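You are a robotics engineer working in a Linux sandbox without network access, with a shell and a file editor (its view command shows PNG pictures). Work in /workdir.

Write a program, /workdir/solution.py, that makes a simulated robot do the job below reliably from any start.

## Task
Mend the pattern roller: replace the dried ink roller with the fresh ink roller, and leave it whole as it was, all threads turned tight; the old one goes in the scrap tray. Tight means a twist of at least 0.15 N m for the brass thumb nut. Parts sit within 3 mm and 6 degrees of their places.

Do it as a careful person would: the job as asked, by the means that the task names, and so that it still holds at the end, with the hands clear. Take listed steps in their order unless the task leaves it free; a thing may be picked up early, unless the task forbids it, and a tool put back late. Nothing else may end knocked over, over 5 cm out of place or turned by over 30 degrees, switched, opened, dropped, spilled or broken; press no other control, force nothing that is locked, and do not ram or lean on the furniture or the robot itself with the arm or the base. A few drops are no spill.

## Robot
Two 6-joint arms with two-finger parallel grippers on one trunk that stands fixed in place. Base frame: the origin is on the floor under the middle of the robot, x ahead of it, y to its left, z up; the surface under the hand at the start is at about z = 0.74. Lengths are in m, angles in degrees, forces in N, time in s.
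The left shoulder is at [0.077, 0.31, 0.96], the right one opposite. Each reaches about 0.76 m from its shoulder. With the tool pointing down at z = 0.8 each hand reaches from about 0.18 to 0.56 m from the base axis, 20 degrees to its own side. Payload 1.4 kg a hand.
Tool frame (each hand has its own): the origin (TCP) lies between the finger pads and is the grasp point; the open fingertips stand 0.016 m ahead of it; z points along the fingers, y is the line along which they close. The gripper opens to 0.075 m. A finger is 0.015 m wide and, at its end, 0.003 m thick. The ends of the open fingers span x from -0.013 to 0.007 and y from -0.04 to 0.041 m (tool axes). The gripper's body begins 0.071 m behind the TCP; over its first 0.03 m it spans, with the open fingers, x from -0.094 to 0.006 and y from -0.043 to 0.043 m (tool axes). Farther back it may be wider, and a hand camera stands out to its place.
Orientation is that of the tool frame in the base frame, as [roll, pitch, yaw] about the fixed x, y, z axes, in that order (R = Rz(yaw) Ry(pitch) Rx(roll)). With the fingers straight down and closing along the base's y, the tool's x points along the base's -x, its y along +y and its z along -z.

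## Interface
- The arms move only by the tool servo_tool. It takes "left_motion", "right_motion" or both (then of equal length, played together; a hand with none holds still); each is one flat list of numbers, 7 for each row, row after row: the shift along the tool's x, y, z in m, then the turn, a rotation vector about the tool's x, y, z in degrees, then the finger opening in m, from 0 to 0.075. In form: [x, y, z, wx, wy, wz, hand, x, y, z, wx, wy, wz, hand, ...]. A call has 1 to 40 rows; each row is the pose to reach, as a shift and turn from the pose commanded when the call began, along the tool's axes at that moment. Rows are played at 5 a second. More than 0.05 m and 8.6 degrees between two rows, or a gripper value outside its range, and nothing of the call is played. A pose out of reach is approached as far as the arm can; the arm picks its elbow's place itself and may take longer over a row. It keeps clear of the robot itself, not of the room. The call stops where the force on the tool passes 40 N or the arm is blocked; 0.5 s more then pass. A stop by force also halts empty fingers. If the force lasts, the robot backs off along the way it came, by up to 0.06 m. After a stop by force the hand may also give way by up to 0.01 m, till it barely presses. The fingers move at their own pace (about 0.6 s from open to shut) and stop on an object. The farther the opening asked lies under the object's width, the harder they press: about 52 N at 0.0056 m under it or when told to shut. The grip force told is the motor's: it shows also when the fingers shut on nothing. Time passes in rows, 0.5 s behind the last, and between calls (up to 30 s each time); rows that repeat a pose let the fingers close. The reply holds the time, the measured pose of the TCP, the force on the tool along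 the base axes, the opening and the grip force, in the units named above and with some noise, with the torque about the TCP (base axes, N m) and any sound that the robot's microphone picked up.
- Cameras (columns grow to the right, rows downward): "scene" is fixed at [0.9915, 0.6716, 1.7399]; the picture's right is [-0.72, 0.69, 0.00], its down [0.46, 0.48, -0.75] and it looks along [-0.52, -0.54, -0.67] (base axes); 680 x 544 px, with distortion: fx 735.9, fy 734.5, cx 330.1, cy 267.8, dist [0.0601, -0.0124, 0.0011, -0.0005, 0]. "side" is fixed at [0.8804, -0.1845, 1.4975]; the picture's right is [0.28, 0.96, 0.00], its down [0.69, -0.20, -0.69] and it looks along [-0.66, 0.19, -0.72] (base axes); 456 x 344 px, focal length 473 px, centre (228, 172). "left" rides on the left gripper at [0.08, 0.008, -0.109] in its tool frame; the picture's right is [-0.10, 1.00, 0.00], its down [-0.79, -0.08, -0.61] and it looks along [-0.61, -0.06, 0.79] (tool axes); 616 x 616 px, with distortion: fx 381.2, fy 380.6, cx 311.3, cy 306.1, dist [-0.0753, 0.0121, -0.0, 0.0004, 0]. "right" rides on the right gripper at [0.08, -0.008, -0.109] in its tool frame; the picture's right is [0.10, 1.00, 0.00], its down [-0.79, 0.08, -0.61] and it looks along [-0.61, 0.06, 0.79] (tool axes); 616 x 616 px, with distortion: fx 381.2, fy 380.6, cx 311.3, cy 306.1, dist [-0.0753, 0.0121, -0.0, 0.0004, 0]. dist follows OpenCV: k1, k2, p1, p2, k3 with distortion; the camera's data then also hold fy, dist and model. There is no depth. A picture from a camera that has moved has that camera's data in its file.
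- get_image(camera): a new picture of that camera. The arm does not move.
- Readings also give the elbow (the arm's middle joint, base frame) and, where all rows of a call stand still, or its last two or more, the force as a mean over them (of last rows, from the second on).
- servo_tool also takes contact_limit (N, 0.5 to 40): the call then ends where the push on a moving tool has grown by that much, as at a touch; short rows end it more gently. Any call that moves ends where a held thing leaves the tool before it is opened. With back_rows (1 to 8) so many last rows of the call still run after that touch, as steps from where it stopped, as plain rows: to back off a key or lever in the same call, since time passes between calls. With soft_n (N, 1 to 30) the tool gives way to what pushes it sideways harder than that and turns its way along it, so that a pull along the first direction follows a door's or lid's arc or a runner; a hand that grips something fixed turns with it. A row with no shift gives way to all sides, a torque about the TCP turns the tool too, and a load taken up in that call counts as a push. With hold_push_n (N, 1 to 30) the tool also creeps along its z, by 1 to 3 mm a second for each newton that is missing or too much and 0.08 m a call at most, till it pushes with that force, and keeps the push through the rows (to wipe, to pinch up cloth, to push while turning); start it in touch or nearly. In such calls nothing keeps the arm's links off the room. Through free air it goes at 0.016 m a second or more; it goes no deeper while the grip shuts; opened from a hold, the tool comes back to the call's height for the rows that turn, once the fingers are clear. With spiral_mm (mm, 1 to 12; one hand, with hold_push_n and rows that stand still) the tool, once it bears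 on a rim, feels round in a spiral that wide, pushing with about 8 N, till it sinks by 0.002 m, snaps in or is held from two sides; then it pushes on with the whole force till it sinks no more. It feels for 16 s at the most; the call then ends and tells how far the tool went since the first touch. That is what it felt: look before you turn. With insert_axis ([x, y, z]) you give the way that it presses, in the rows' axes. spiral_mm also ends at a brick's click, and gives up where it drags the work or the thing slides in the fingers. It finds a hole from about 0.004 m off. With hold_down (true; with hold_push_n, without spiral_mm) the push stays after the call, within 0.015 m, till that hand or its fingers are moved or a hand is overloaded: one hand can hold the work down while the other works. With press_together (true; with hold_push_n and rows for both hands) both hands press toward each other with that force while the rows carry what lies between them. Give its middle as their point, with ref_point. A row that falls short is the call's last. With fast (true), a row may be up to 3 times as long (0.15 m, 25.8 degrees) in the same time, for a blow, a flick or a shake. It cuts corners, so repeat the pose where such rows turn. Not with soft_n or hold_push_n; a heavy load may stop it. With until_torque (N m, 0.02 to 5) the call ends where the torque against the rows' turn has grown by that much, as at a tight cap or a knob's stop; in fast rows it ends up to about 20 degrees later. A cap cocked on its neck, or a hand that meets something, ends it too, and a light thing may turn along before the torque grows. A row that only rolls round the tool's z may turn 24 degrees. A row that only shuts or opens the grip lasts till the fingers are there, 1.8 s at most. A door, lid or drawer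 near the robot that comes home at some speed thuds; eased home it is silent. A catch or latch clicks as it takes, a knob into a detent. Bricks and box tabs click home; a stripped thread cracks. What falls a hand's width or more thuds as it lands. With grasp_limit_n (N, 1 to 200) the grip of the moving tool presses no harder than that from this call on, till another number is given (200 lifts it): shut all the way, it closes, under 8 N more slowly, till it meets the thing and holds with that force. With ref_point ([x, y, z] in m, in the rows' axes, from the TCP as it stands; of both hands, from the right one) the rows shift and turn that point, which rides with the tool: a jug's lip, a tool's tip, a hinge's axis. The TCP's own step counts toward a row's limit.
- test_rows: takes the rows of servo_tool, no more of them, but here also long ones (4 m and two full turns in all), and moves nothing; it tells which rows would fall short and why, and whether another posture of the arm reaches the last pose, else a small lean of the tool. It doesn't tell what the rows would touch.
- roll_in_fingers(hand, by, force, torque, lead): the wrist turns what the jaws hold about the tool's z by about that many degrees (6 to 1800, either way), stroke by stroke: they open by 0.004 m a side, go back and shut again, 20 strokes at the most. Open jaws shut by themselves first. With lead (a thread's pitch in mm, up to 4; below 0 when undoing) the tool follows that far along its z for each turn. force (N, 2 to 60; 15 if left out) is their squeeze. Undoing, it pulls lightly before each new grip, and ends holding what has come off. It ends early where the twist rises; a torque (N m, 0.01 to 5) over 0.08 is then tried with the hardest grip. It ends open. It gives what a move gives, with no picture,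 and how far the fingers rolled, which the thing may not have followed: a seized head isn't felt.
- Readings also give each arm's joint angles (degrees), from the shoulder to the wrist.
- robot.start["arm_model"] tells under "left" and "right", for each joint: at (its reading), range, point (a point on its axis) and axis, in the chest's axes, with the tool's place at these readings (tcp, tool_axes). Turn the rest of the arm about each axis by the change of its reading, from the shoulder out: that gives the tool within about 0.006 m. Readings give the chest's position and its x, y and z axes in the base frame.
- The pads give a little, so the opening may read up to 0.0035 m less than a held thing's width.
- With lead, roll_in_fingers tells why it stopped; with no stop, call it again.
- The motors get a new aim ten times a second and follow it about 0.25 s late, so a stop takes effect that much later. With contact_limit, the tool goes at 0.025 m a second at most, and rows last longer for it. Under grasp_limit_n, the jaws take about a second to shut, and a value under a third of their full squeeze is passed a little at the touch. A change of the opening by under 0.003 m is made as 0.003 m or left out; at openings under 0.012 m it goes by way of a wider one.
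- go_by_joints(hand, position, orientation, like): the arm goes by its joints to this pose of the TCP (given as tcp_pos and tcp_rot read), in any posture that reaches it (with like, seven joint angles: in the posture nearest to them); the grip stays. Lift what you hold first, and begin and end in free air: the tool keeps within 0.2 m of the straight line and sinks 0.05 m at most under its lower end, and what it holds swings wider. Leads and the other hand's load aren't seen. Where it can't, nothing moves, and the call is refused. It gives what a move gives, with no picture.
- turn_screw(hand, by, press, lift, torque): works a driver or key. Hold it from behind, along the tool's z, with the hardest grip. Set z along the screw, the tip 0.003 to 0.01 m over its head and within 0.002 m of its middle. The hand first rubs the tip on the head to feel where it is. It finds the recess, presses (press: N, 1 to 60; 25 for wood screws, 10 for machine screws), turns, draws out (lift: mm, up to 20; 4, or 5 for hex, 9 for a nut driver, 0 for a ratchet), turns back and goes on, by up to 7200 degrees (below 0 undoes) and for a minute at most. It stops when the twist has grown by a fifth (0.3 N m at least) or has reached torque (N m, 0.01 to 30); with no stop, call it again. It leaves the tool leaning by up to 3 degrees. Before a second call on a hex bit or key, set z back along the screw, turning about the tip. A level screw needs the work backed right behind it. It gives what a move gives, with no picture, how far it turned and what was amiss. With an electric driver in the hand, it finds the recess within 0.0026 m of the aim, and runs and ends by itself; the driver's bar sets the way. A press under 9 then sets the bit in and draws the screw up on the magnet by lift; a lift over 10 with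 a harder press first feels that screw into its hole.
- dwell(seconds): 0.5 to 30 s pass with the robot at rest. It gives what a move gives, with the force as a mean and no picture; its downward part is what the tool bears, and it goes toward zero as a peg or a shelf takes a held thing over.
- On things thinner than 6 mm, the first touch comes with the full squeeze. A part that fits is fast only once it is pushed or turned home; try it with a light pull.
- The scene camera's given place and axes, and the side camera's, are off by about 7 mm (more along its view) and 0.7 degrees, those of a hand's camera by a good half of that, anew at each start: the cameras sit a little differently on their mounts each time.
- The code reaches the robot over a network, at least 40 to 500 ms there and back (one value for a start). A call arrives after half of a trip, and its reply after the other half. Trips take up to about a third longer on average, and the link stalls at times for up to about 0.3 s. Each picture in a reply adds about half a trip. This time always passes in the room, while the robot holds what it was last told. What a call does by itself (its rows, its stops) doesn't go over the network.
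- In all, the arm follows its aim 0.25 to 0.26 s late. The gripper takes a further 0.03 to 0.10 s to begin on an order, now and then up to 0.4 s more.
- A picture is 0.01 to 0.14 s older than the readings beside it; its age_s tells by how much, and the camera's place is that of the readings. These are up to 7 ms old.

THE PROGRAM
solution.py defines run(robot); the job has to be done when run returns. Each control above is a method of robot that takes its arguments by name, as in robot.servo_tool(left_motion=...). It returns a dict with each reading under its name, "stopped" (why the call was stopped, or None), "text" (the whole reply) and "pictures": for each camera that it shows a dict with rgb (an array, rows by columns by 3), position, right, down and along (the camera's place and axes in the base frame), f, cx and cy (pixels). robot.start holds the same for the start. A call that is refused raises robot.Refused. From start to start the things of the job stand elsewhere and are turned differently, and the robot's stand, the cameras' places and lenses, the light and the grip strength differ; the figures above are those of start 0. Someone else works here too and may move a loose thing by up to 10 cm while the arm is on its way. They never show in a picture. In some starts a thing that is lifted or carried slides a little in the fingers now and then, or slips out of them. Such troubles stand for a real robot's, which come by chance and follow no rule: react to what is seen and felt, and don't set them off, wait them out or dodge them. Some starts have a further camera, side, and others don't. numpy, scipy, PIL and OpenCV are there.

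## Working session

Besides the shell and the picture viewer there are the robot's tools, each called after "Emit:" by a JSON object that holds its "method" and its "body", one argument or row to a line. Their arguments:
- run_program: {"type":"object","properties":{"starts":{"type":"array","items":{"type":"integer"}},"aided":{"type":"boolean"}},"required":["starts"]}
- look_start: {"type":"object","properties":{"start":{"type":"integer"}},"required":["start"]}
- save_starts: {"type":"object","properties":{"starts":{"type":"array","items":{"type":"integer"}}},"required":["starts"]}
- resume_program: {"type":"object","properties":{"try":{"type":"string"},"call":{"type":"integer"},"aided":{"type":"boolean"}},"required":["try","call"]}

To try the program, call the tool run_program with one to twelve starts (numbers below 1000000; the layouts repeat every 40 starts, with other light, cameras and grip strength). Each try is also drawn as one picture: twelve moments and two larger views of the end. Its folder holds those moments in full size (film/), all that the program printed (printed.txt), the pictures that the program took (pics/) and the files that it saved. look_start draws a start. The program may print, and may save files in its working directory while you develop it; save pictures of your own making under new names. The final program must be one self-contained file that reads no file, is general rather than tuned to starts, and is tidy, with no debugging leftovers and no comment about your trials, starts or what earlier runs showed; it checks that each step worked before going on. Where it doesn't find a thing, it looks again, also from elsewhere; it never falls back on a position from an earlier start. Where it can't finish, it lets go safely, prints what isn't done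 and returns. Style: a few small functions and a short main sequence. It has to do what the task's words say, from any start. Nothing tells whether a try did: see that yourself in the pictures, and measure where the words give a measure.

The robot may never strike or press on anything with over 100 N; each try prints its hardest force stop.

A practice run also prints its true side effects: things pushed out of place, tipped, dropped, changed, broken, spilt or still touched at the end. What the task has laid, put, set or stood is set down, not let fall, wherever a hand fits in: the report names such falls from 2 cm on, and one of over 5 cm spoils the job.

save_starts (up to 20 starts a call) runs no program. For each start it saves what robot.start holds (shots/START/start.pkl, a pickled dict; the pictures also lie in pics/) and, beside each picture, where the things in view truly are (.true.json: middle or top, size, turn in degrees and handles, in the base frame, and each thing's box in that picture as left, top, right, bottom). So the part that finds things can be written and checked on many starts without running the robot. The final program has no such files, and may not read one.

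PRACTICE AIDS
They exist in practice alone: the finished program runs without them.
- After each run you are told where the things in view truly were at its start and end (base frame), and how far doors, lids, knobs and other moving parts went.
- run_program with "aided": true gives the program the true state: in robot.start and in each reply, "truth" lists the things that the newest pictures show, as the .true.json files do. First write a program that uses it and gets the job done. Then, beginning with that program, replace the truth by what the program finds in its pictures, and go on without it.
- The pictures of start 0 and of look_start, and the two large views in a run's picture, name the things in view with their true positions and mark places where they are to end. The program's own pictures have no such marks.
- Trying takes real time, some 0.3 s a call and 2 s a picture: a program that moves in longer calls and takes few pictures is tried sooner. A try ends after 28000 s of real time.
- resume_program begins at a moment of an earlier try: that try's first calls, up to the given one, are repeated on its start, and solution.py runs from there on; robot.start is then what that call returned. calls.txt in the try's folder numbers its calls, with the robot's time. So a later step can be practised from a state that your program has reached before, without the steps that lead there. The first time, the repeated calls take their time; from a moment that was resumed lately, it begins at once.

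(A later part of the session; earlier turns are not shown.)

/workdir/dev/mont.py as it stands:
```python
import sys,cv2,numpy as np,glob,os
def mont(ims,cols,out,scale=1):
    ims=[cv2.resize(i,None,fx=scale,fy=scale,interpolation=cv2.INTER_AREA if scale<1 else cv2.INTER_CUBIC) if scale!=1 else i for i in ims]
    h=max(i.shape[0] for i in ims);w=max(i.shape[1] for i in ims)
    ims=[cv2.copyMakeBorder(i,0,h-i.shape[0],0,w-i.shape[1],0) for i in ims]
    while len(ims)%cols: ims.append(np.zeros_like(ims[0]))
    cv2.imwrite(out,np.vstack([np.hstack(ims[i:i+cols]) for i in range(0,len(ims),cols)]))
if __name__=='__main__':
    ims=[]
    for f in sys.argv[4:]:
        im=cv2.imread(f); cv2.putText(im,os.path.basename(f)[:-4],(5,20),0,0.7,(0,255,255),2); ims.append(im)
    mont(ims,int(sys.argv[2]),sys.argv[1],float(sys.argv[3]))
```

```bash
cd /workdir; cat dev/p_job.py dev/devlib.py dev/rec.py dev/load.py
```

```text
# ---------------------------------------------------------------- moving about and looking

def travel(bench, hand, goal):
    """Takes the hand, and what it holds, to a pose by the lowest safe way; the other hand makes room."""
    for other in bench.hands:
        if other is not hand and norm(gap(other.home, other.place)[:3]) > 0.04:
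            cross(bench, other, other.home)
    cross(bench, hand, goal)


def cross(bench, hand, goal):
    relief, points = Relief(bench.places()), gripper(hand.opening, hand.grip)
    if hand.load:
        points = np.vstack([points, apply(hand.hold, SHAPES[hand.load][0].cloud)])
    heights = [apply(end, PINCH)[2] for end in (hand.place, goal)]
    start, end = raised(hand.place, -heights[0]), raised(goal, -heights[1])
    level = 7 * MM - min(relief.over(apply(between(start, end, share), points), 10) for share in np.linspace(0, 1, 40))
    level, speed = level + 15 * MM * (not hand.load), 0.1 if hand.load else 0.2
    if heights[0] < level:
        hand.go(raised(start, level), speed=speed, rest=0)
    if heights[1] < level:
        hand.go(raised(end, level), speed=speed, rest=2)
    hand.go(goal, speed=speed if heights[1] >= level else 0.06, rest=4)


def begin(bench):
    """Finds the board and makes each hand's camera known."""
    robot = bench.robot
    for attempt in range(3):
        pictures = [robot.get_image(camera=name)["pictures"][name] if attempt else robot.start["pictures"][name]
                    for name in robot.start["pictures"]]
        level = BENCH_TOP - TABLE
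        found = [find_board(Picture(data), level) for data in pictures[:4 if attempt else len(bench.cameras)]]
        found = [place for place in found if place is not None]
        if found:
            break
    bench.work = standing([*found[0][:2, 3], level], bearing(found[0][:3, 0]))
    bench.hands = [Hand(robot, side, bench.work) for side in ("left", "right")]
    for hand in bench.hands:
        meet(bench, hand)


def meet(bench, hand):
    """Shows a hand the board, which tells how far it is from where its motors read."""
    for point in ([-50, 0, 0], [-70, -40, 0], [-70, 40, 0], [-120, 0, 0]):
        place = choose_view(bench, np.array(point) * MM, [hand])[1]
        if place is not None:
            travel(bench, hand, place)
            if hand.calibrate():
                picture = hand.view()
                board = find_board(picture, 0)
                if board is not None:
                    hand.error, hand.checked = gap(inv(board) @ hand.place, hand.read), hand.read
                    picture = bench.look(hand)
                    for name in ("fresh", "tray"):
                        bench.track(picture, name) or bench.spot(picture, name)
                    return
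    raise Trouble(f"the {hand.side} hand's camera can't make out the pattern roller")


def survey(bench):
    """Brings the places of the loose things up to date from the fixed cameras, where they have moved."""
    picture = bench.overlook(bench.robot.get_image(camera="scene")["pictures"]["scene"])
    for name, place in list(bench.loose.items()):
        if bench.track(picture, name) or bench.spot(picture, name):
            if norm(gap(bench.loose[name], place)[:3]) < 10 * MM:
                bench.loose[name] = place


def seek(bench, name):
    """Looks for a thing with the fixed cameras, then from above with the hands."""
    last = bench.loose.pop(name, HERE)[:3, 3]
    for point in (last * [1, 1, 0], *np.array([[-6, 0, 0], [-6, -16, 0], [-6, 16, 0], [-18, -10, 0], [-18, 10, 0],
                                               [6, -10, 0], [6, 10, 0]]) / 100):
        hand, place = choose_view(bench, point, bench.hands)
        if hand:
            travel(bench, hand, place)
            if bench.spot(bench.look(hand), name):
                return
        for camera in bench.cameras:
            if bench.spot(bench.overlook(bench.robot.get_image(camera=camera)["pictures"][camera]), name):
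                return
    raise Trouble(f"the {TITLES[name]} is nowhere to be seen")


# ---------------------------------------------------------------- taking and putting

TITLES = {"nut": "thumb nut", "plate": "side plate", "old": "dried roller", "fresh": "fresh roller", "tray": "scrap tray"}
SQUEEZE = {"nut": 25, "plate": 30, "old": 20, "fresh": 20}
ENTRY = {"nut": 58 * MM, "plate": 56 * MM, "old": 55 * MM, "fresh": 55 * MM}
LOOSE_NUT = raised(SEATS["nut"], 6 * MM)
BENCH_TOP = 0.74


def holds(hand, name):
    return -4.5 * MM < hand.opening - width_of(name) < 3.5 * MM


def approach(bench, name, plan):
    """Brings the open fingers round a thing in steps, looking at each; False if it isn't there."""
    hand = plan.hand
    hand.grip = width_of(name, 7 * MM)
    for step, height in enumerate((40 * MM, 2 * HALF[name][2] + 6 * MM if name != "plate" else 14 * MM, 0)):
        before = bench.places()[name]
        take = raised(grasp(name, before, plan.way, Relief(bench.places(name)))[0], height)
        if not step:
            travel(bench, hand, take)
        elif not hand.go(take, speed=0.025, contact_limit=12):
            hand.rise(30 * MM)
            return False
        picture = bench.look(hand)
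        if name in bench.loose and height:
            if not bench.track(picture, name):
                seek(bench, name)
                return False
            after = bench.loose[name]
            if norm(gap(after, before)[:3]) > 12 * MM or abs(tilt_of(after) - tilt_of(before)) > 10:
                return False
    bench.track(picture, name)
    hand.settle(grasp(name, bench.places()[name], plan.way, Relief(bench.places(name)))[0], 0.9 * MM)
    return True


def pick(bench, name, plan):
    """Takes a thing and lifts it clear; False if that failed."""
    hand = plan.hand
    if not approach(bench, name, plan):
        return False
    hand.set_grip(0, SQUEEZE[name])
    note('gripped',name,*ft(hand))  #D
    if not holds(hand, name):
        release(bench, hand, name)
        return False
    bench.track(bench.look(hand), name)
    place, seated = bench.places()[name], name in bench.mounted
    hand.load, hand.hold = name, inv(hand.place) @ place
    note('hold',name,mmdeg(gap(place,pose(apply(hand.place,PINCH))))[:3])  #D
    bench.mounted.pop(name, None), bench.loose.pop(name, None)
    hand.rise(ENTRY[name] - place[2, 3] + 6 * MM if seated else 10 * MM, speed=0.025)
    return True


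def release(bench, hand, name):
    """Opens the fingers and lifts them clear; what they held is taken to lie where it is."""
    if hand.load:
        bench.loose[name], hand.load = upended(name, hand.place @ hand.hold), None
    hand.set_grip(width_of(name, 5 * MM))
    hand.rise(35 * MM, speed=0.05)


def carry(bench, plan, goal, height):
    """Brings the load over its goal and looks; False if it has slipped out on the way."""
    hand = plan.hand
    travel(bench, hand, raised(carrying(hand.load, hand.hold, plan.put, goal), height))
    note('carried',*ft(hand))  #D
    return holds(hand, hand.load)


def set_down(bench, name, plan):
    hand = plan.hand
    if carry(bench, plan, plan.goal, 25 * MM):
        bench.look(hand)
        put = carrying(name, hand.hold, plan.put, plan.goal)
        hand.go(raised(put, 8 * MM), speed=0.03, rest=1, contact_limit=8)
        hand.go(raised(put, -5 * MM), speed=0.012, rest=2, contact_limit=4)
        note('down',show(hand.place@hand.hold))  #D
    release(bench, hand, name)
    if not bench.track(bench.look(hand), name):
        seek(bench, name)


def slide_on(bench, name, plan):
    """Lowers the load onto its pins."""
    hand, seat = plan.hand, LOOSE_NUT if name == "nut" else SEATS[name]
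    over = ENTRY[name] - seat[2, 3]

    def goal(height):
        return raised(carrying(name, hand.hold, plan.put, bench.frame @ seat), height)

    def off():
        return (inv(bench.frame) @ hand.place @ hand.hold)[:3, 3] - seat[:3, 3]

    if carry(bench, plan, bench.frame @ seat, over + 12 * MM):
        bench.look(hand)
        for attempt in range(6):
            hand.go(goal(over + 4 * MM), speed=0.02)
            bench.look(hand)
            ok = hand.settle(goal(over + 2.5 * MM), 0.4 * MM, 8)
            note('aligned',ok,off()*1000,mmdeg(gap(goal(over),hand.place)),truth(bench,name),truth(bench,'frame'))  #D
            hand.rise(-over - 5 * MM, speed=0.012, contact_limit=6)
            note('lowered',off()*1000,*ft(hand))  #D
            if off()[2] > 1.5 * MM:
                bench.look(hand)
                note('blocked',off()*1000,truth(bench,name),truth(bench,'frame'))  #D
                hand.play([hand.aim] * 5, hold_push_n=8, spiral_mm=3, insert_axis=[float(v) for v in -hand.aim[2, :3]])
                hand.aim = hand.read
                note('spiral',off()*1000,*ft(hand),hand.reply['text'][-400:])  #D
            if off()[2] < 1.5 * MM or not holds(hand, name):
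                break
    release(bench, hand, name)
    bench.loose.pop(name)
    bench.mounted[name] = seat
    bench.look(hand)
    note('seated',name,truth(bench,name),truth(bench,'frame'))  #D


def move(bench, name, goals, finish):
    for attempt in range(6):
        if name not in bench.places():
            seek(bench, name)
        plan = choose(bench, name, goals())
        if plan is None:
            raise Trouble(f"the {TITLES[name]} is out of reach")
        if pick(bench, name, plan):
            return finish(bench, name, plan)
    raise Trouble(f"the {TITLES[name]} could not be taken")


def set_aside(bench, name):
    move(bench, name, lambda: resting_places(bench, name), set_down)


def scrap(bench, name):
    if "tray" not in bench.loose:
        seek(bench, "tray")
    move(bench, name, lambda: [pose(bench.loose["tray"][:3, 3] + UP * 5 * MM)], set_down)


def mount(bench, name):
    if name not in bench.loose:
        seek(bench, name)
    if tilt_of(bench.loose[name]) > 6:
        set_aside(bench, name)
    move(bench, name, lambda: [bench.frame @ (LOOSE_NUT if name == "nut" else SEATS[name])], slide_on)


# ---------------------------------------------------------------- the thumb nut

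def nut_height(bench, picture):
    """Measures how far the nut has risen on its stud."""
    place = bench.assembly["nut"]
    fit = Fit(picture, [(placed({"nut": place}), place, spread(0.2, 0.2, 2, 0, 0, 0))], 5)
    if fit.match > 0.5:
        bench.mounted["nut"] = raised(bench.mounted["nut"], (fit.motions[0] @ place - place)[2, 3])
    note('nut',fit.match,bench.mounted['nut'][2,3]*1000,truth(bench,'nut'),truth(bench,'frame'))  #D
    return bench.mounted["nut"][2, 3] - SEATS["nut"][2, 3]


def round_nut(bench, yaw, lean, height=0.0):
    place = tool(bench.assembly["nut"][:3, 3], yaw, lean)
    tips = apply(place, FINGER)[:, 2].min() - bench.assembly["nut"][2, 3]
    return raised(place, height - tips - 2.8 * MM)


def swing(bench, hand, lean, start, end, step, height=0.0, **options):
    yaws = np.linspace(start, end, 2 + int(abs(end - start) // step))[1:]
    return hand.play([hand.command(round_nut(bench, yaw, lean, height)) for yaw in yaws], **options)


def reach_nut(bench, hand, lean, yaw):
    hand.grip = width_of("nut", 9 * MM)
    travel(bench, hand, round_nut(bench, yaw, lean, 30 * MM))
    bench.look(hand)
    hand.go(round_nut(bench, yaw, lean, 10 * MM), speed=0.04)


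def stroke(bench, hand, lean, start, end, squeeze, **options):
    """Turns the nut from one yaw to another and goes back open; False if the turn was cut short."""
    hand.go(round_nut(bench, start, lean), speed=0.025)
    hand.settle(round_nut(bench, start, lean), 1.3 * MM, 3)
    hand.set_grip(0, squeeze)
    before = ft(hand)  #D
    whole = swing(bench, hand, lean, start, end, 8, **options)
    note('stroke',whole,yaw_of(hand.place),*before,'->',*ft(hand))  #D
    hand.set_grip(width_of("nut", 9 * MM))
    swing(bench, hand, lean, yaw_of(hand.place), start, 16, 1.5 * MM, fast=True)
    hand.play([hand.aim] * 3)
    return whole


def unscrew(bench):
    hand, lean, (low, high) = choose_strokes(bench)
    reach_nut(bench, hand, lean, low)
    heights, count = [], int(np.ceil(400 / (high - low)))
    for _ in range(60):
        heights.append(nut_height(bench, bench.look(hand)))
        if len(heights) > count and heights[-1] > 4 * MM and heights[-1] - heights[-1 - count] < 0.5 * MM:
            return
        stroke(bench, hand, lean, low, high, 25)
    raise Trouble("the thumb nut does not come off")


def tighten(bench):
    hand, lean, (low, high) = choose_strokes(bench)
    reach_nut(bench, hand, lean, high)
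    for _ in range(24):
        nut_height(bench, bench.look(hand))
        if not stroke(bench, hand, lean, high, low, 12, until_torque=0.15):
            break
    hand.rise(30 * MM)
    nut_height(bench, bench.look(hand))


# ---------------------------------------------------------------- the job

def run(robot):
    bench = Bench(robot)
    begin(bench)
    unscrew(bench)
    set_aside(bench, "nut")
    set_aside(bench, "plate")
    scrap(bench, "old")
    mount(bench, "fresh")
    mount(bench, "plate")
    mount(bench, "nut")
    tighten(bench)
    for hand in bench.hands:
        cross(bench, hand, hand.home)
NAMES={'plate':'side plate','nut':'brass thumb nut','old':'dried ink roller','fresh':'fresh ink roller','tray':'scrap tray','frame':'roller frame'}
def mmdeg(g): return np.r_[g[:3]*1000,g[3:]/DEG]
def show(p): return np.r_[p[:3,3]*1000,bearing(p[:3,0]),tilt_of(p)].round(1)
def ft(h): return np.array(h.reply[h.side+'_ft_force']),np.array(h.reply[h.side+'_wrist_torque']),h.opening*1000,h.reply[h.side+'_gripper_force']
def fmt(a): return ' '.join(np.array2string(x,precision=2,suppress_small=True,max_line_width=200) if isinstance(x,np.ndarray) else ('%.2f'%x if isinstance(x,float) else str(x)) for x in a)


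# ---- development only: records every call
import pickle as _pk, time as _tm
_run=run
NOTES=[]; KEPT=[]
class _Rec:
    def __init__(s,robot): s._r=robot; s.start=robot.start; s.Refused=robot.Refused; s.log=[('start',{},robot.start)]; s.truth=robot.start.get('truth'); s.clock=0
    def __getattr__(s,name):
        f=getattr(s._r,name)
        def call(**kw):
            try: r=f(**kw)
            except s._r.Refused as e: s.log.append((name,kw,e.args)); raise
            s.truth=r.get('truth') or s.truth; s.clock=r.get('clock',s.clock)
            s.log.append((name,kw,{**r,'pictures':{c:{**p,'rgb':None} for c,p in r['pictures'].items()}}))
            for k in r:
                if 'sound' in k or 'hear' in k or 'micro' in k: note('SOUND',k,r[k])
            return r
        return call
_R=[None]
def note(*a): NOTES.append('%3d %3ds '%(len(_R[0].log)-1,_R[0].clock)+fmt(a))
def truth(b,name):
    T={t['name']:t for t in _R[0].truth or []}; t=T.get(NAMES[name])
    if not t: return ''
    if not hasattr(_R[0],'W') or not isinstance(_R[0].__dict__.get('W'),np.ndarray):
        c=[x for x in _R[0].log[0][2].get('truth',[]) if x['name']=='pattern roller board'][0]['centre']; _R[0].W=np.array([c[0]+.06,c[1]+.051,.749])
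    return 'T(%d,%d,%d %d/%d)'%(*np.round((t['centre']-_R[0].W)*1000),t['yaw'],t['tilt'])
def keep(b,h,pic): KEPT.append(dict(call=len(_R[0].log)-1,side=h.side,cam=pic.place,tcp=h.place,read=h.read,mount=h.mount,opening=h.opening,load=h.load,hold=h.hold,frame=b.frame,mounted=dict(b.mounted),loose=dict(b.loose),work=b.work))
def run(robot):
    _R[0]=r=_Rec(robot); r.W=None; t0=_tm.time()
    try: _run(r)
    finally:
        note('real time',_tm.time()-t0)
        open('notes.txt','w').write('\n'.join(NOTES)+'\n')
        r.log[0]=('start',{},{**robot.start,'pictures':{c:{**p,'rgb':None} for c,p in robot.start['pictures'].items()}})
        _pk.dump(r.log,open('log.pkl','wb')); _pk.dump(KEPT,open('kept.pkl','wb'))
import sys,pickle,glob,os,json,time
sys.path.insert(0,'/workdir/dev')
for _p in('geom','track','model','hand','bench','plan'):
    if os.path.exists('/workdir/dev/p_%s.py'%_p): exec(compile(open('/workdir/dev/p_%s.py'%_p).read(),'p_%s.py'%_p,'exec'))
exec(open('/workdir/dev/devlib.py').read())
VERBOSE=[0]
def note(*a):
    if VERBOSE[0]: print(fmt(a))
def truth(*a): return ''
def keep(*a): pass
from mont import mont
np.set_printoptions(precision=2,suppress=True,linewidth=170)
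def rgb(f): return cv2.imread(f)[...,::-1].copy()
def calls(run):
    """the log with the pictures put back"""
    d=glob.glob('/workdir/runs/'+run+'*')[0] if '/' not in run else run
    L=pickle.load(open(d+'/log.pkl','rb')); fs=sorted(glob.glob(d+'/pics/*.png'),key=lambda f:int(os.path.basename(f).split('_')[0]))
    n=sum(1 for c in L if c[0]=='get_image'); later=fs[len(fs)-n:]; k=0
    for name,kw,r in L:
        if name=='get_image':
            assert kw['camera'] in later[k]; r['pictures'][kw['camera']]['file']=later[k]; k+=1
    for c,p in L[0][2]['pictures'].items(): p['file']=d+'/pics/000_%s.png'%c
    return L
def data(p): return {**p,'rgb':rgb(p['file'])}
def draw(pic,fit=None,outline=None,s=2):
    im=cv2.resize(pic.rgb[...,::-1].astype(np.uint8),None,fx=s,fy=s,interpolation=cv2.INTER_CUBIC)
    for f in (fit if isinstance(fit,list) else [fit] if fit else []):
        o=f.outline
        if not hasattr(f,'found') or len(f.found)!=len(o.pixels): continue
        for p,ok in zip(o.pixels,f.found): cv2.circle(im,tuple(((p+.5)*s-.5).round().astype(int).tolist()),1,(0,255,0) if ok else (255,0,255),-1)
    if outline is not None:
        for p in outline.pixels: cv2.circle(im,tuple(((p+.5)*s-.5).round().astype(int).tolist()),1,(255,0,0),-1)
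    return im
def shot(s):
    st=pickle.load(open('/workdir/shots/%d/start.pkl'%s,'rb')); T={}
    for c in st['pictures']: T.update({t['name']:t for t in json.load(open('/workdir/shots/%d/pics/000_%s.true.json'%(s,c)))['things']})
    c=T['pattern roller board']['centre']; return st,T,pose([c[0]+.06,c[1]+.051,.749])
class Replay:
    def __init__(s,start): s.start=start; s.next=None
    def get_image(s,camera): return {'pictures':{camera:data(s.next)}}
```

Emit:
{"method": "run_program", "body": {
  "starts": [0],
  "aided": true
}}

```text
start 0: the program crashed; ended at 903 s after 446 calls; force stops 0; side effects: none; picture: runs/011_start0/film.png
truly, at the start (base frame, m): stamp wheel middle [0.47, 0.045, 0.77], turned -90.0 degrees; fresh ink roller middle [0.47, 0.123, 0.762], turned -54.0 degrees; side plate middle [0.47, -0.001, 0.788], turned -90.0 degrees; brass thumb nut middle [0.47, -0.043, 0.796], turned -90.0 degrees; dried ink roller middle [0.47, 0.001, 0.77], turned -90.0 degrees; roller scrap top [0.395, -0.215, 0.753], turned -90.0 degrees; scrap tray middle [0.395, -0.215, 0.761], turned -90.0 degrees; pattern roller board middle [0.41, -0.05, 0.75], turned -90.0 degrees; roller frame middle [0.47, -0.047, 0.775], turned -90.0 degrees; glitter jar middle [0.42, 0.66, 0.768], turned -80.0 degrees; glue bottle middle [0.5, 0.65, 0.8], turned -110.0 degrees; word stamp middle [0.57, -0.28, 0.777], turned -90.0 degrees; note card middle [0.567, 0.52, 0.741], turned -90.0 degrees; word stamp middle [0.57, -0.38, 0.777], turned -90.0 degrees; ink pad middle [0.62, 0.37, 0.748], turned -90.0 degrees; craft mat middle [0.62, -0.03, 0.741], turned -90.0 degrees
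truly, at the end (base frame, m): stamp wheel middle [0.471, 0.045, 0.77], turned -91.0 degrees; fresh ink roller middle [0.466, 0.016, 0.797], turned -41.0 degrees; side plate middle [0.465, -0.005, 0.811], turned -86.0 degrees; brass thumb nut middle [0.429, -0.114, 0.754], turned -167.0 degrees; dried ink roller middle [0.401, -0.214, 0.766], turned -89.0 degrees; roller scrap top [0.395, -0.215, 0.753], turned -90.0 degrees; roller frame middle [0.47, -0.048, 0.775], turned -91.0 degrees; pattern roller board middle [0.41, -0.05, 0.75], turned -90.0 degrees; scrap tray middle [0.395, -0.215, 0.761], turned -90.0 degrees; word stamp middle [0.57, -0.28, 0.777], turned -90.0 degrees; craft mat middle [0.62, -0.03, 0.741], turned -90.0 degrees; card offcut middle [0.65, -0.215, 0.741], turned -168.0 degrees; word stamp middle [0.57, -0.38, 0.777], turned -90.0 degrees; marker middle [0.675, -0.33, 0.747], turned -96.0 degrees; ink pad middle [0.62, 0.23, 0.748], turned -90.0 degrees; eyelet press handle middle [0.833, -0.22, 0.988], turned to -0.0 degrees (shut 0.0, open 60.0)
truly, parts that move: tag punch lever turns from 0 (shut) to 26 (open) degrees: -0 at the start, -0 to -0 on the way, -0 at the end; eyelet press handle turns from 0 (shut) to 60 (open) degrees: -0 at the start, -0 to -0 on the way, -0 at the end
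Traceback (most recent call last):
  File "solution.py", line 1171, in run
    try: _run(r)
         ~~~~^^^
  File "solution.py", line 1132, in run
    mount(bench, "nut")
    ~~~~~^^^^^^^^^^^^^^
  File "solution.py", line 1050, in mount
    set_aside(bench, name)
    ~~~~~~~~~^^^^^^^^^^^^^
  File "solution.py", line 1037, in set_aside
    move(bench, name, lambda: resting_places(bench, name), set_down)
    ~~~~^^^^^^^^^^^^^^^^^^^^^^^^^^^^^^^^^^^^^^^^^^^^^^^^^^^^^^^^^^^^
  File "solution.py", line 1030, in move
    raise Trouble(f"the {TITLES[name]} is out of reach")
<run_path>.Trouble: the thumb nut is out of reach
```

```bash
cd /workdir; cut -c1-260 runs/011_start0/notes.txt | grep -v '   fit' | head -230
```

```text
  0   0s board 0.78
  0   0s board 0
  3   9s calibrate left 1.00 [-4.2   0.87  1.37 -0.22 -0.36  0.17]
  4   9s board 0.85
  5   9s look left [ -6.37 -21.75   1.95  -1.83  -3.02  -0.92] pinch [-45.52 -11.2  147.67] frame [ 0.19 -0.01 -0.05]
  5   9s    spot fresh 0.93 [  0.4 122.7  12.5  67.4   0. ] T(0,122,13 -54/0)
  8  20s calibrate right 0.84 [ 1.58 -0.07 -1.79 -0.18  0.04  0.09]
  9  20s board 0.89
 10  20s look right [ -3.72 -17.82  -1.25  -0.62  -0.19   0.62] pinch [-44.24 -29.37 142.66] frame [ 0.11 -0.23 -0.09]
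 10  20s    track fresh 0.89 [  0.3 122.3  12.5  34.    0. ] T(0,122,13 -54/0)
 10  20s strokes right 15 [-45.  95.]
 12  25s look right [ -3.77 -16.7   -1.14  -0.72   0.25   0.68] pinch [ -0.28 -44.2   84.43] frame [0.25 0.21 0.01]
 14  28s look right [ -4.69 -15.94  -1.25  -0.74   0.29   0.91] pinch [  0.16 -44.42  63.33] frame [0.26 0.35 0.04]
 14  28s nut 0.57 46.31 T(0,-44,47 -90/0) T(0,-48,26 -90/0)
 17  37s stroke True 94.61 [ 0.5 -0.5  1. ] [0.04 0.02 0.02] 22.40 24.20 -> [1.3 0.4 1.1] [-0.02  0.06 -0.06] 22.40 24.60
 21  42s look right [ -4.12 -17.51  -1.9   -0.68   0.31   0.69] pinch [  0.32 -45.88  51.37] frame [0.15 0.19 0.49]
 21  42s nut 0.66 46.59 T(0,-44,47 49/0) T(0,-48,26 -90/0)
 24  50s stroke True 94.39 [-1.  -0.6 -0.2] [ 0.05 -0.01 -0.01] 22.80 23.70 -> [-4.3 -1.6 -0.1] [-0.05  0.    0.01] 23.10 24.00
 28  55s look right [ -3.95 -17.62  -1.2   -0.75   0.2    0.68] pinch [  1.56 -43.84  54.38] frame [ 0.11 -0.03  0.68]
 28  55s nut 0.71 47.02 T(0,-45,48 -171/0) T(0,-49,26 -89/0)
 32  65s stroke True 94.63 [ 1.  -0.6  1.7] [ 0.03 -0.02  0.01] 22.80 23.90 -> [-1.1 -0.1 -0.1] [-0.04 -0.03 -0.05] 22.80 23.60
 36  70s look right [ -4.   -17.34  -1.76  -0.79   0.22   0.74] pinch [ -0.58 -44.38  53.9 ] frame [0.06 0.   0.63]
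 36  70s nut 0.67 47.53 T(0,-44,48 -34/0) T(0,-48,26 -89/0)
 41  81s stroke True 94.79 [ 0.   0.5 -0.5] [-0.03  0.01  0.01] 22.40 22.50 -> [4.4 1.5 0.7] [-0.05  0.04 -0.02] 22.40 23.70
 45  87s look right [ -3.63 -17.98  -1.59  -0.75   0.28   0.59] pinch [  0.22 -44.23  54.97] frame [ 0.11 -0.18  0.68]
 45  87s nut 0.69 47.75 T(0,-45,48 106/0) T(0,-49,26 -89/0)
 51  99s stroke True 94.76 [2.7 1.2 0.9] [-0.07  0.07 -0.02] 23.10 24.10 -> [3.2 2.7 1.2] [-0.07  0.03 -0.07] 23.10 24.10
 55 105s look right [ -3.65 -17.72  -1.34  -0.68   0.16   0.67] pinch [  0.79 -42.67  55.72] frame [ 0.2  -0.31  0.76]
 55 105s nut 0.68 48.19 T(0,-45,49 -114/0) T(0,-49,26 -89/0)
 59 114s stroke True 94.79 [1.7 1.  1. ] [-0.01 -0.04  0.  ] 22.40 23.70 -> [-5.4 -2.2 -0.2] [-0.01 -0.07 -0.05] 22.40 23.20
 63 120s look right [ -3.86 -17.4   -1.31  -0.7    0.12   0.76] pinch [  0.53 -42.9   55.65] frame [ 0.22 -0.21  0.7 ]
 63 120s nut 0.69 48.50 T(0,-45,49 22/0) T(0,-49,26 -89/0)
 67 129s stroke True 94.49 [1.9 2.2 0.7] [-0.06  0.07  0.  ] 22.80 23.10 -> [ 3.4  3.1 -0.2] [-0.08 -0.01 -0.08] 22.80 23.70
 71 135s look right [ -3.73 -18.06  -1.53  -0.72   0.27   0.6 ] pinch [  0.64 -44.42  55.65] frame [ 0.03 -0.33  0.83]
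 71 135s nut 0.66 48.87 T(0,-45,50 163/0) T(0,-49,26 -89/0)
 75 144s stroke True 94.37 [0.4 1.  0.7] [0.05 0.01 0.03] 23.10 21.70 -> [-3.2 -2.5 -1.3] [-0.02 -0.01 -0.07] 23.10 22.40
 79 150s look right [ -3.43 -18.09  -1.57  -0.82   0.32   0.58] pinch [  1.   -43.66  55.8 ] frame [-0.07  0.09  1.  ]
 79 150s nut 0.66 49.16 T(0,-44,50 -59/0) T(0,-48,26 -90/0)
 82 158s stroke True 94.60 [-2.3 -0.7 -1. ] [ 0.   -0.03  0.02] 22.40 25.40 -> [-4.7 -3.7 -0.3] [ 0.03 -0.06 -0.06] 22.40 25.30
 86 163s look right [ -3.46 -18.04  -1.93  -0.81   0.32   0.61] pinch [ -0.12 -44.06  55.54] frame [0.03 0.24 1.01]
 86 163s nut 0.66 49.63 T(0,-44,50 80/0) T(0,-48,26 -89/0)
 89 171s stroke True 94.28 [ 0.9 -0.6  0. ] [ 0.   -0.03  0.  ] 22.80 22.20 -> [-2.3 -1.4 -0.1] [-0.07 -0.03 -0.06] 22.80 22.80
 93 176s look right [ -3.47 -17.71  -1.7   -0.8    0.44   0.51] pinch [  0.2  -43.45  58.18] frame [0.02 0.54 1.02]
 93 176s nut 0.69 49.95 T(0,-44,51 -141/0) T(0,-48,26 -89/0)
 96 185s stroke True 94.48 [ 0.   0.8 -0.4] [ 0.01  0.03 -0.03] 22.80 24.30 -> [3.4 1.6 2.9] [-0.04  0.01 -0.07] 22.80 23.40
100 190s look right [ -4.01 -17.21  -1.48  -0.81   0.35   0.67] pinch [  1.22 -43.04  57.61] frame [-0.   0.9  1. ]
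100 190s nut 0.64 50.36 T(0,-44,51 -3/0) T(0,-48,26 -90/0)
104 199s stroke True 94.47 [-2.4 -1.6  0.2] [0.   0.02 0.  ] 22.40 21.50 -> [2.8 1.1 0.7] [-0.1   0.01 -0.03] 22.40 21.60
108 204s look right [ -3.44 -17.87  -2.17  -0.86   0.39   0.61] pinch [  0.49 -44.62  57.2 ] frame [-0.01  1.    1.11]
108 204s nut 0.70 50.76 T(0,-44,52 137/0) T(0,-48,26 -89/0)
111 212s stroke True 94.65 [ 1.7  0.1 -0.1] [-0.02  0.06 -0.01] 23.10 23.40 -> [-3.5 -1.3 -0.2] [-0.02 -0.05 -0.09] 23.10 24.10
115 218s look right [ -3.63 -17.09  -1.79  -0.81   0.4    0.67] pinch [  1.04 -42.12  59.59] frame [-0.02  0.99  1.1 ]
115 218s nut 0.64 51.18 T(0,-44,52 -84/0) T(0,-48,26 -89/0)
118 226s stroke True 94.27 [0.7 0.2 1.2] [0. 0. 0.] 22.40 23.90 -> [-4.6 -2.2  2.1] [ 0.01 -0.06 -0.02] 22.40 22.90
122 231s look right [ -3.4  -17.71  -1.47  -0.85   0.33   0.66] pinch [  1.38 -43.02  58.9 ] frame [-0.06  1.05  1.14]
122 231s nut 0.71 51.56 T(0,-44,52 52/0) T(0,-48,26 -89/0)
127 242s stroke True 94.61 [-0.5 -0.5  0.5] [-0.01  0.04 -0.02] 22.80 23.60 -> [-4.6 -3.3  0.8] [-0.01 -0.03 -0.03] 22.80 24.00
131 248s look right [ -3.61 -17.82  -1.62  -0.81   0.33   0.56] pinch [  0.38 -42.34  58.55] frame [-0.05  0.97  1.19]
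131 248s nut 0.67 51.90 T(0,-44,53 -168/0) T(0,-48,26 -89/0)
135 257s stroke True 94.65 [3.  1.5 1.1] [-0.06  0.03  0.01] 23.10 22.00 -> [2.6 1.1 1.9] [ 0.02  0.07 -0.05] 23.10 22.10
139 263s look right [ -3.99 -17.01  -1.47  -0.82   0.38   0.68] pinch [  0.85 -42.05  59.2 ] frame [0.05 1.03 1.02]
139 263s nut 0.65 52.02 T(0,-43,53 -29/0) T(0,-48,26 -90/0)
144 274s stroke True 94.75 [-0.3 -1.4 -0.1] [-0.01  0.03 -0.03] 22.40 24.10 -> [3.4 0.1 4.2] [-0.02  0.06 -0.07] 22.40 23.90
148 279s look right [ -3.82 -17.96  -1.5   -0.75   0.17   0.63] pinch [  0.33 -43.1   60.07] frame [0.05 0.96 1.1 ]
148 279s nut 0.64 52.21 T(1,-43,53 111/0) T(0,-48,26 -90/0)
152 288s stroke True 94.65 [-3. -2.  0.] [ 0.01 -0.02 -0.02] 22.80 22.60 -> [-1.5 -2.1 -0.2] [ 0.01  0.   -0.03] 22.80 23.00
156 293s look right [ -3.61 -17.61  -1.5   -0.76   0.38   0.59] pinch [  0.42 -42.54  59.16] frame [-0.08  1.01  0.8 ]
156 293s nut 0.69 52.36 T(0,-44,53 -109/0) T(0,-48,26 -89/0)
156 293s plan nut right [-10.   15.    3.6  15.    0. ] put -10.00 15.00 [ -50. -110.    5.    0.    0.] (43,)
159 299s look right [ -3.48 -17.38  -1.08  -1.1    0.39   0.55] pinch [ -0.48 -43.45  98.21] frame [-0.05  0.95  0.74]
161 302s look right [ -4.72 -16.74  -1.95  -1.14   0.04   0.64] pinch [ -2.7  -43.02  71.54] frame [-0.32  0.83  0.66]
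163 305s look right [ -4.72 -16.74  -1.95  -1.14   0.04   0.64] pinch [ -0.68 -44.34  58.55] frame [-0.32  0.83  0.66]
165 309s gripped nut [-2.8 -1.2 -0.3] [0.04 0.02 0.  ] 22.80 25.60
166 309s look right [ -4.72 -16.74  -1.95  -1.14   0.04   0.64] pinch [ -0.04 -44.21  56.22] frame [-0.32  0.83  0.66]
166 309s hold nut [ 0.25  0.05 -3.86]
170 317s carried [-1.6 -0.6  0.1] [-0.02  0.02 -0.03] 22.80 25.00
171 317s    load nut 1 0.62 30 [-0.72 -0.15 -0.31 -0.05  2.68  0.02] tilt 2.68
171 317s look right [ -4.74 -16.72  -1.05  -0.96  -0.11   0.81] pinch [ -51.73 -110.99   34.33] frame [-0.62  0.91  0.55]
173 321s    short ['stopped in row 7 (right hand): the force on the tool changed by as muc'] [-1.5 -0.4  0.2] [0.03 0.01 0.02] 22.40 25.40
173 321s down [ -51.6 -108.8    5.1    0.8    0.4]
176 325s look right [ -4.26 -18.18  -1.79  -0.89   0.03   0.6 ] pinch [ -52.11 -109.71   40.43] frame [-0.51  0.86  0.65]
176 325s    track nut 0.89 [ -56.3 -109.9    8.4  174.6   16.1] T(-51,-110,5 -110/0)
176 325s plan plate right [90.  15.   5.5 15.   0. ] put 90.00 15.00 [-90.  -30.   10.7   0.    0. ] (47,)
180 333s look right [ -2.69 -17.4   -2.16  -0.91  -0.27   0.56] pinch [ 3.05 -0.8  82.41] frame [-0.25  0.52  0.41]
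182 337s look right [ -3.   -17.07  -2.22  -0.98  -0.2    0.61] pinch [-0.09 -2.92 55.93] frame [-0.27  0.51  0.4 ]
184 339s look right [ -3.08 -16.68  -2.29  -0.97  -0.23   0.59] pinch [ 0.05 -2.91 43.36] frame [-0.2   0.46  0.37]
187 344s gripped plate [-3.9 -2.2  0. ] [-0.05 -0.02  0.01] 31.30 30.70
188 344s look right [ -3.22 -16.58  -2.21  -0.94  -0.25   0.7 ] pinch [ 0.01 -0.51 41.58] frame [0.05 0.82 0.4 ]
188 344s hold plate [ 0.04  1.33 -2.58]
192 353s carried [-0.2  0.   1.1] [-0.01  0.02  0.02] 31.30 30.90
193 353s    load plate 1 0.98 257 [ 0.14  0.   -0.16 -0.07  0.2   0.04] tilt 0.23
193 353s look right [ -3.63 -17.24  -1.32  -0.83  -0.57   0.64] pinch [-89.74 -33.61  39.58] frame [0.3  1.14 0.65]
195 357s    short ['stopped in row 7 (right hand): the force on the tool changed by as muc'] [ 0.  -1.1  0.6] [ 0.04 -0.04  0.01] 31.30 30.50
195 357s down [-89.7 -30.6  11.7   0.1   0.4]
198 361s look right [ -3.39 -17.43  -2.06  -0.95  -0.52   0.58] pinch [-88.87 -32.01  46.53] frame [0.26 1.1  0.57]
198 361s    track plate 0.94 [-89.3 -31.   10.7   0.1   0. ] T(-89,-33,11 -90/0)
201 367s look right [ -5.58 -15.95  -0.97  -1.17  -0.23   0.62] pinch [-12.04   3.25 126.5 ] frame [0.22 0.44 0.73]
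202 367s    spot tray 0.68 [ -71.4 -209.9    8.1    1.6    2.9] T(-75,-216,12 -90/0)
202 367s plan old right [90. 15.  5. 15.  0.] put 90.00 15.00 [ -71.4 -209.9   13.1    0.     0. ] (43,)
204 375s look right [ -3.69 -16.19  -1.9   -0.93  -0.33   0.73] pinch [ 3.92  0.37 64.69] frame [-0.02  0.64  0.79]
206 377s look right [ -3.05 -17.27  -1.9   -0.84  -0.4    0.57] pinch [ 2.64 -0.62 56.78] frame [0.04 0.69 0.72]
208 381s look right [ -2.26 -18.37  -2.46  -0.98  -0.2    0.46] pinch [ 1.48 -1.27 24.7 ] frame [-0.08  0.91  0.84]
210 385s gripped old [-0.9  0.4  0. ] [ 0.02 -0.02  0.02] 28.20 19.90
211 385s look right [ -2.26 -18.41  -2.8   -1.04  -0.23   0.49] pinch [ 0.28  0.69 23.97] frame [-0.06  0.94  0.94]
211 385s hold old [-0.34  0.25 -2.97]
215 397s carried [0.2 0.1 1.1] [-0.02  0.01 -0.03] 28.20 19.50
216 397s    load old 5 0.75 116 [-3.03  0.15  5.87  0.24  0.2  -0.06] tilt 0.62
216 397s look right [ -4.98 -15.64  -0.09  -1.12  -0.84   0.61] pinch [ -74.48 -208.83   45.15] frame [-0.06  0.94  0.94]
218 401s    short ['stopped in row 8 (right hand): the force on the tool changed by as muc'] [0.  0.3 2. ] [-0.03 -0.05 -0.01] 28.20 19.30
218 401s down [ -70.7 -210.5   12.9    0.6    0.2]
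221 404s look right [ -5.03 -16.62  -0.35  -1.02  -0.62   0.49] pinch [ -71.87 -215.42   55.03] frame [-0.06  0.94  0.94]
221 404s    track old 0.63 [ -70.3 -213.7   15.1 -154.6    0. ] T(-69,-215,17 -89/0)
221 404s plan fresh left [-90.  15.   5.  15.   0.] put -90.00 15.00 [-0.1  0.9 21.   0.9  0. ] (45,)
225 418s look left [ -2.69 -18.82   1.79  -1.74  -3.48  -0.87] pinch [  7.01 127.43  58.85] frame [0.07 0.65 0.61]
225 418s    track fresh 0.92 [  0.2 122.6  11.7 -99.4   2.4] T(0,122,13 -54/0)
227 420s look left [ -2.76 -18.77   1.76  -1.79  -3.45  -0.87] pinch [  4.07 124.65  49.53] frame [0.24 0.75 0.66]
227 420s    track fresh 0.91 [  0.1 122.1  11.2 -86.7   2.1] T(0,122,13 -54/0)
229 424s look left [ -2.64 -18.45   1.68  -1.83  -3.41  -0.75] pinch [  2.98 124.77  18.06] frame [0.43 0.8  0.6 ]
229 424s    track fresh 0.86 [  0.1 122.4  11.6 -87.4   1.8] T(0,122,13 -54/0)
232 429s gripped fresh [2.5 0.6 2.5] [-0.02  0.07  0.  ] 28.20 19.00
233 429s look left [ -2.64 -18.67   1.37  -1.79  -3.32  -0.81] pinch [  1.3  121.32  14.95] frame [0.49 0.99 0.58]
233 429s    track fresh 0.77 [  1.3 122.1  11.4 -94.5   1.9] T(1,122,13 -54/0)
233 429s hold fresh [-0.05  0.82 -3.56]
236 436s carried [-4.2  1.7  0.8] [ 0.   -0.02 -0.01] 28.20 18.80
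237 436s    load fresh 5 0.70 114 [-3.23 -0.3   4.1   0.08 -1.77 -0.01] tilt 1.85
237 436s look left [ -4.61 -21.21   1.72  -2.05  -3.31  -0.91] pinch [ 2.8  -2.04 74.24] frame [-0.17  0.43  0.74]
239 438s    load fresh 1 0.75 121 [ 0.07 -0.15 -0.12 -0.08  0.08  0.05] tilt 0.18
239 438s look left [ -5.73 -22.26   0.64  -2.15  -3.19  -1.03] pinch [ 1.09  4.41 65.64] frame [-0.12  0.47  0.78]
247 450s aligned False [-0.54 -0.05 35.64] [ 0.51  0.06 -1.64 -0.02 -0.07  0.06] T(1,6,60 -54/1) T(0,-47,26 -90/0)
248 452s    short ['stopped in row 8 (left hand): the force on the tool changed by as much'] [-0.1 -0.7  1.4] [ 0.    0.   -0.01] 28.20 19.70
248 452s lowered [-0.7   0.13 31.75] [-0.1 -0.7  1.4] [ 0.    0.   -0.01] 28.20 19.70
249 452s    load fresh 1 0.72 116 [-0.03  0.06  0.02  0.12 -0.08 -0.02] tilt 0.19
249 452s look left [ -4.97 -21.57   1.16  -2.1   -3.26  -0.93] pinch [ 0.47  4.69 59.86] frame [-0.11  0.41  0.73]
249 452s blocked [ 0.13  0.84 32.25] T(1,6,57 -54/0) T(0,-47,26 -90/0)
250 470s spiral [-0.11  1.82 30.35] [ 1.9 -1.5  9.5] [-0.08 -0.04  0.  ] 28.20 19.20 , 0.01]
right_opening: 0.0391
right_gripper_force: 0.1
right_joint angles: [-20.6, -5.5, 0.0, 112.2, 74.1, 89.0, -20.7]
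right_elbow: [0.055, -0.2982, 1.2231]
left joints allow a turn about the tool's z of: [60.0, -180.0]
the left tool went since the first touch: [-0.0003, -0.0001, -0.0001]
chest position: [-0.0001, 0.0, 0.9599]
chest axes: [[1.0, 0.0, 0.0001], [0.0, 1.0, 0.0], [-0.0001, 0.0, 1.0]]
252 472s    load fresh 1 0.73 118 [-0.01  0.07 -0.03  0.05 -0.13  0.  ] tilt 1.41
252 472s look left [ -5.64 -23.05   1.12  -2.12  -3.26  -1.18] pinch [-5.47  7.73 60.07] frame [-0.    0.11  0.63]
260 483s aligned False [ 0.12  0.32 35.81] [-0.12 -0.31 -1.82 -0.04  0.02  0.05] T(1,6,60 -54/0) T(0,-48,26 -90/0)
261 485s    short ['stopped in row 8 (left hand): the force on the tool changed by as much'] [0.5 0.8 0.2] [0.   0.01 0.  ] 28.20 19.10
261 485s lowered [-0.19  0.22 32.31] [0.5 0.8 0.2] [0.   0.01 0.  ] 28.20 19.10
262 485s    load fresh 1 0.75 121 [ 0.05 -0.01 -0.12 -0.03 -0.2   0.02] tilt 0.17
262 485s look left [ -5.27 -22.14   1.02  -2.11  -3.25  -0.94] pinch [ 0.58  4.66 59.8 ] frame [-0.04  0.09  0.6 ]
262 485s blocked [ 0.24  1.2  32.33] T(1,6,57 -54/0) T(0,-48,26 -90/0)
263 502s spiral [ 2.12  2.43 30.33] [-3.   0.4  5.5] [-0.09 -0.03  0.  ] 28.20 19.40 0.02, -0.02]
right_opening: 0.0391
right_gripper_force: 0.2
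right_joint angles: [-20.6, -5.5, 0.0, 112.2, 74.1, 89.0, -20.7]
right_elbow: [0.055, -0.2982, 1.2231]
left joints allow a turn about the tool's z of: [60.0, -180.0]
the left tool went since the first touch: [0.0, 0.0001, -0.0002]
chest position: [-0.0001, 0.0, 0.9599]
chest axes: [[1.0, 0.0, 0.0001], [0.0, 1.0, 0.0], [-0.0001, 0.0, 1.0]]
265 504s    load fresh 1 0.72 116 [-0.03 -0.04  0.03 -0.   -0.1   0.01] tilt 0.99
265 504s look left [ -4.77 -21.54   1.09  -2.2   -3.28  -0.82] pinch [-1.47  8.77 59.93] frame [ 0.06 -0.29  0.54]
273 515s aligned False [-0.65  0.4  35.36] [ 0.63 -0.4  -1.35  0.04 -0.12 -0.07] T(-1,4,59 -54/1) T(1,-48,26 -90/0)
274 518s    short ['stopped in row 9 (left hand): the force on the tool changed by as much'] [-1.9  1.4 -0.4] [-0.01  0.02 -0.02] 28.20 19.60
274 518s lowered [-0.3   0.27 32.47] [-1.9  1.4 -0.4] [-0.01  0.02 -0.02] 28.20 19.60
275 518s    load fresh 1 0.76 122 [ 0.08 -0.14 -0.19  0.14 -0.03 -0.01] tilt 0.18
275 518s look left [ -5.55 -22.01   0.93  -2.12  -3.18  -0.92] pinch [-0.62  2.93 59.79] frame [ 0.09 -0.12  0.54]
275 518s blocked [-1.32 -0.21 32.46] T(0,4,57 -54/0) T(1,-48,26 -90/0)
276 535s spiral [-2.28  0.33 29.77] [-1.6  1.2  7.5] [-0.08 -0.06  0.06] 28.20 18.80 .03, -0.01]
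right_opening: 0.0391
right_gripper_force: 0.0
right_joint angles: [-20.6, -5.5, 0.0, 112.2, 74.1, 89.0, -20.7]
right_elbow: [0.055, -0.2982, 1.2231]
left joints allow a turn about the tool's z of: [60.0, -180.0]
the left tool went since the first touch: [-0.0003, 0.0, -0.0002]
chest position: [-0.0001, 0.0, 0.9599]
chest axes: [[1.0, 0.0, 0.0001], [0.0, 1.0, 0.0], [-0.0001, 0.0, 1.0]]
278 537s    load fresh 1 0.76 123 [-0.07 -0.15  0.07  0.17 -0.15 -0.03] tilt 1.74
278 537s look left [ -6.24 -23.01   0.92  -2.18  -3.28  -1.1 ] pinch [-5.8   6.15 59.95] frame [ 0.21 -0.24  0.4 ]
286 548s aligned False [ 0.08  0.09 37.48] [-0.1  -0.07 -3.49 -0.1  -0.04  0.09] T(2,5,62 -54/0) T(1,-48,26 -90/0)
287 551s    short ['stopped in row 9 (left hand): the force on the tool changed by as much'] [-0.9  0.9  0.6] [ 0.01  0.01 -0.02] 28.20 19.10
287 551s lowered [-0.02 -0.   32.68] [-0.9  0.9  0.6] [ 0.01  0.01 -0.02] 28.20 19.10
288 551s    load fresh 1 0.81 131 [ 0.06  0.02 -0.12 -0.05  0.04  0.01] tilt 0.14
288 551s look left [ -5.58 -22.31   0.96  -2.14  -3.28  -1.01] pinch [ 1.59  3.78 60.1 ] frame [ 0.15 -0.37  0.36]
288 551s blocked [ 0.74  0.91 32.81] T(2,5,57 -54/0) T(1,-48,26 -90/0)
289 568s spiral [ 1.47  2.62 30.17] [-3.   0.1  8.3] [-0.13 -0.02  0.04] 28.20 19.40 01, 0.01]
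right_opening: 0.0391
right_gripper_force: 0.0
right_joint angles: [-20.6, -5.5, 0.0, 112.2, 74.1, 89.0, -20.7]
right_elbow: [0.055, -0.2982, 1.2231]
left joints allow a turn about the tool's z of: [60.0, -180.0]
the left tool went since the first touch: [0.0003, 0.0001, -0.0002]
chest position: [-0.0001, 0.0, 0.9599]
chest axes: [[1.0, 0.0, 0.0001], [0.0, 1.0, 0.0], [-0.0001, 0.0, 1.0]]
291 570s    load fresh 1 0.77 123 [-0.01  0.26  0.05  0.13 -0.1  -0.04] tilt 0.27
291 570s look left [ -5.34 -21.9    1.39  -2.37  -3.22  -0.91] pinch [ 2.02  3.63 59.66] frame [ 0.24 -0.51  0.29]
299 581s aligned False [-0.27  0.6  35.62] [ 0.24 -0.61 -1.61  0.04 -0.1   0.07] T(1,5,59 -54/0) T(1,-49,26 -90/0)
300 584s    short ['stopped in row 8 (left hand): the force on the tool changed by as much'] [-2.6  2.2  0.7] [ 0.01 -0.01 -0.02] 28.20 19.70
300 584s lowered [-0.16 -0.62 32.93] [-2.6  2.2  0.7] [ 0.01 -0.01 -0.02] 28.20 19.70
301 584s    load fresh 1 0.81 131 [ 0.07 -0.14 -0.14  0.11 -0.08 -0.01] tilt 0.23
301 584s look left [ -4.73 -21.25   1.21  -2.15  -3.27  -0.89] pinch [ 1.18  2.85 60.06] frame [ 0.24 -0.5   0.28]
301 584s blocked [ 0.32  0.17 32.84] T(1,4,57 -54/0) T(1,-49,26 -90/0)
302 601s spiral [ 2.54  2.68 30.41] [-2.7  2.2  8.6] [-0.05  0.01  0.06] 28.20 18.90 1, -0.02]
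right_opening: 0.0391
right_gripper_force: 0.1
right_joint angles: [-20.6, -5.5, 0.0, 112.2, 74.1, 89.0, -20.7]
right_elbow: [0.055, -0.2982, 1.2231]
left joints allow a turn about the tool's z of: [60.0, -180.0]
the left tool went since the first touch: [0.0003, 0.0002, -0.0002]
chest position: [-0.0001, 0.0, 0.9599]
chest axes: [[1.0, 0.0, 0.0001], [0.0, 1.0, 0.0], [-0.0001, 0.0, 1.0]]
304 603s    load fresh 1 0.77 123 [-0.07 -0.06  0.09  0.03 -0.13 -0.  ] tilt 0.61
304 603s look left [ -5.74 -22.08   1.18  -2.28  -3.18  -1.01] pinch [ 0.53  4.81 59.7 ] frame [ 0.28 -0.72  0.26]
312 614s aligned False [-0.85  0.84 36.35] [ 0.87 -0.89 -2.33  0.18  0.02 -0.11] T(0,4,60 -53/0) T(1,-49,26 -90/0)
313 617s    short ['stopped in row 10 (left hand): the force on the tool changed by as muc'] [0.1 0.  0.2] [ 0.06  0.04 -0.01] 28.20 19.50
313 617s lowered [ 0.23 -0.44 33.19] [0.1 0.  0.2] [ 0.06  0.04 -0.01] 28.20 19.50
314 617s    load fresh 1 0.78 126 [ 0.06  0.02 -0.15  0.05 -0.27 -0.01] tilt 0.79
314 617s look left [ -5.59 -21.94   1.16  -2.12  -3.27  -1.01] pinch [ 1.31  2.33 60.42] frame [ 0.28 -0.62  0.28]
314 617s blocked [ 0.42 -0.28 33.3 ] T(2,3,58 -53/1) T(1,-49,26 -90/0)
315 634s spiral [-0.74 -0.41 30.59] [ 2.9 -1.2  9.4] [-0.07 -0.03  0.03] 28.20 18.90 02, 0.0, -0.01]
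right_opening: 0.0391
right_gripper_force: 0.0
right_joint angles: [-20.6, -5.5, 0.0, 112.2, 74.1, 89.0, -20.7]
right_elbow: [0.055, -0.2982, 1.2231]
left joints allow a turn about the tool's z of: [60.0, -180.0]
the left tool went since the first touch: [-0.0004, 0.0, 0.0]
chest position: [-0.0001, 0.0, 0.9599]
chest axes: [[1.0, 0.0, 0.0001], [0.0, 1.0, 0.0], [-0.0001, 0.0, 1.0]]
318 638s look left [ -5.93 -22.63   0.74  -2.03  -3.18  -0.99] pinch [-6.19  7.52 83.66] frame [ 0.29 -0.6   0.33]
318 638s seated fresh T(-1,12,48 -67/65) T(1,-49,26 -90/0)
```

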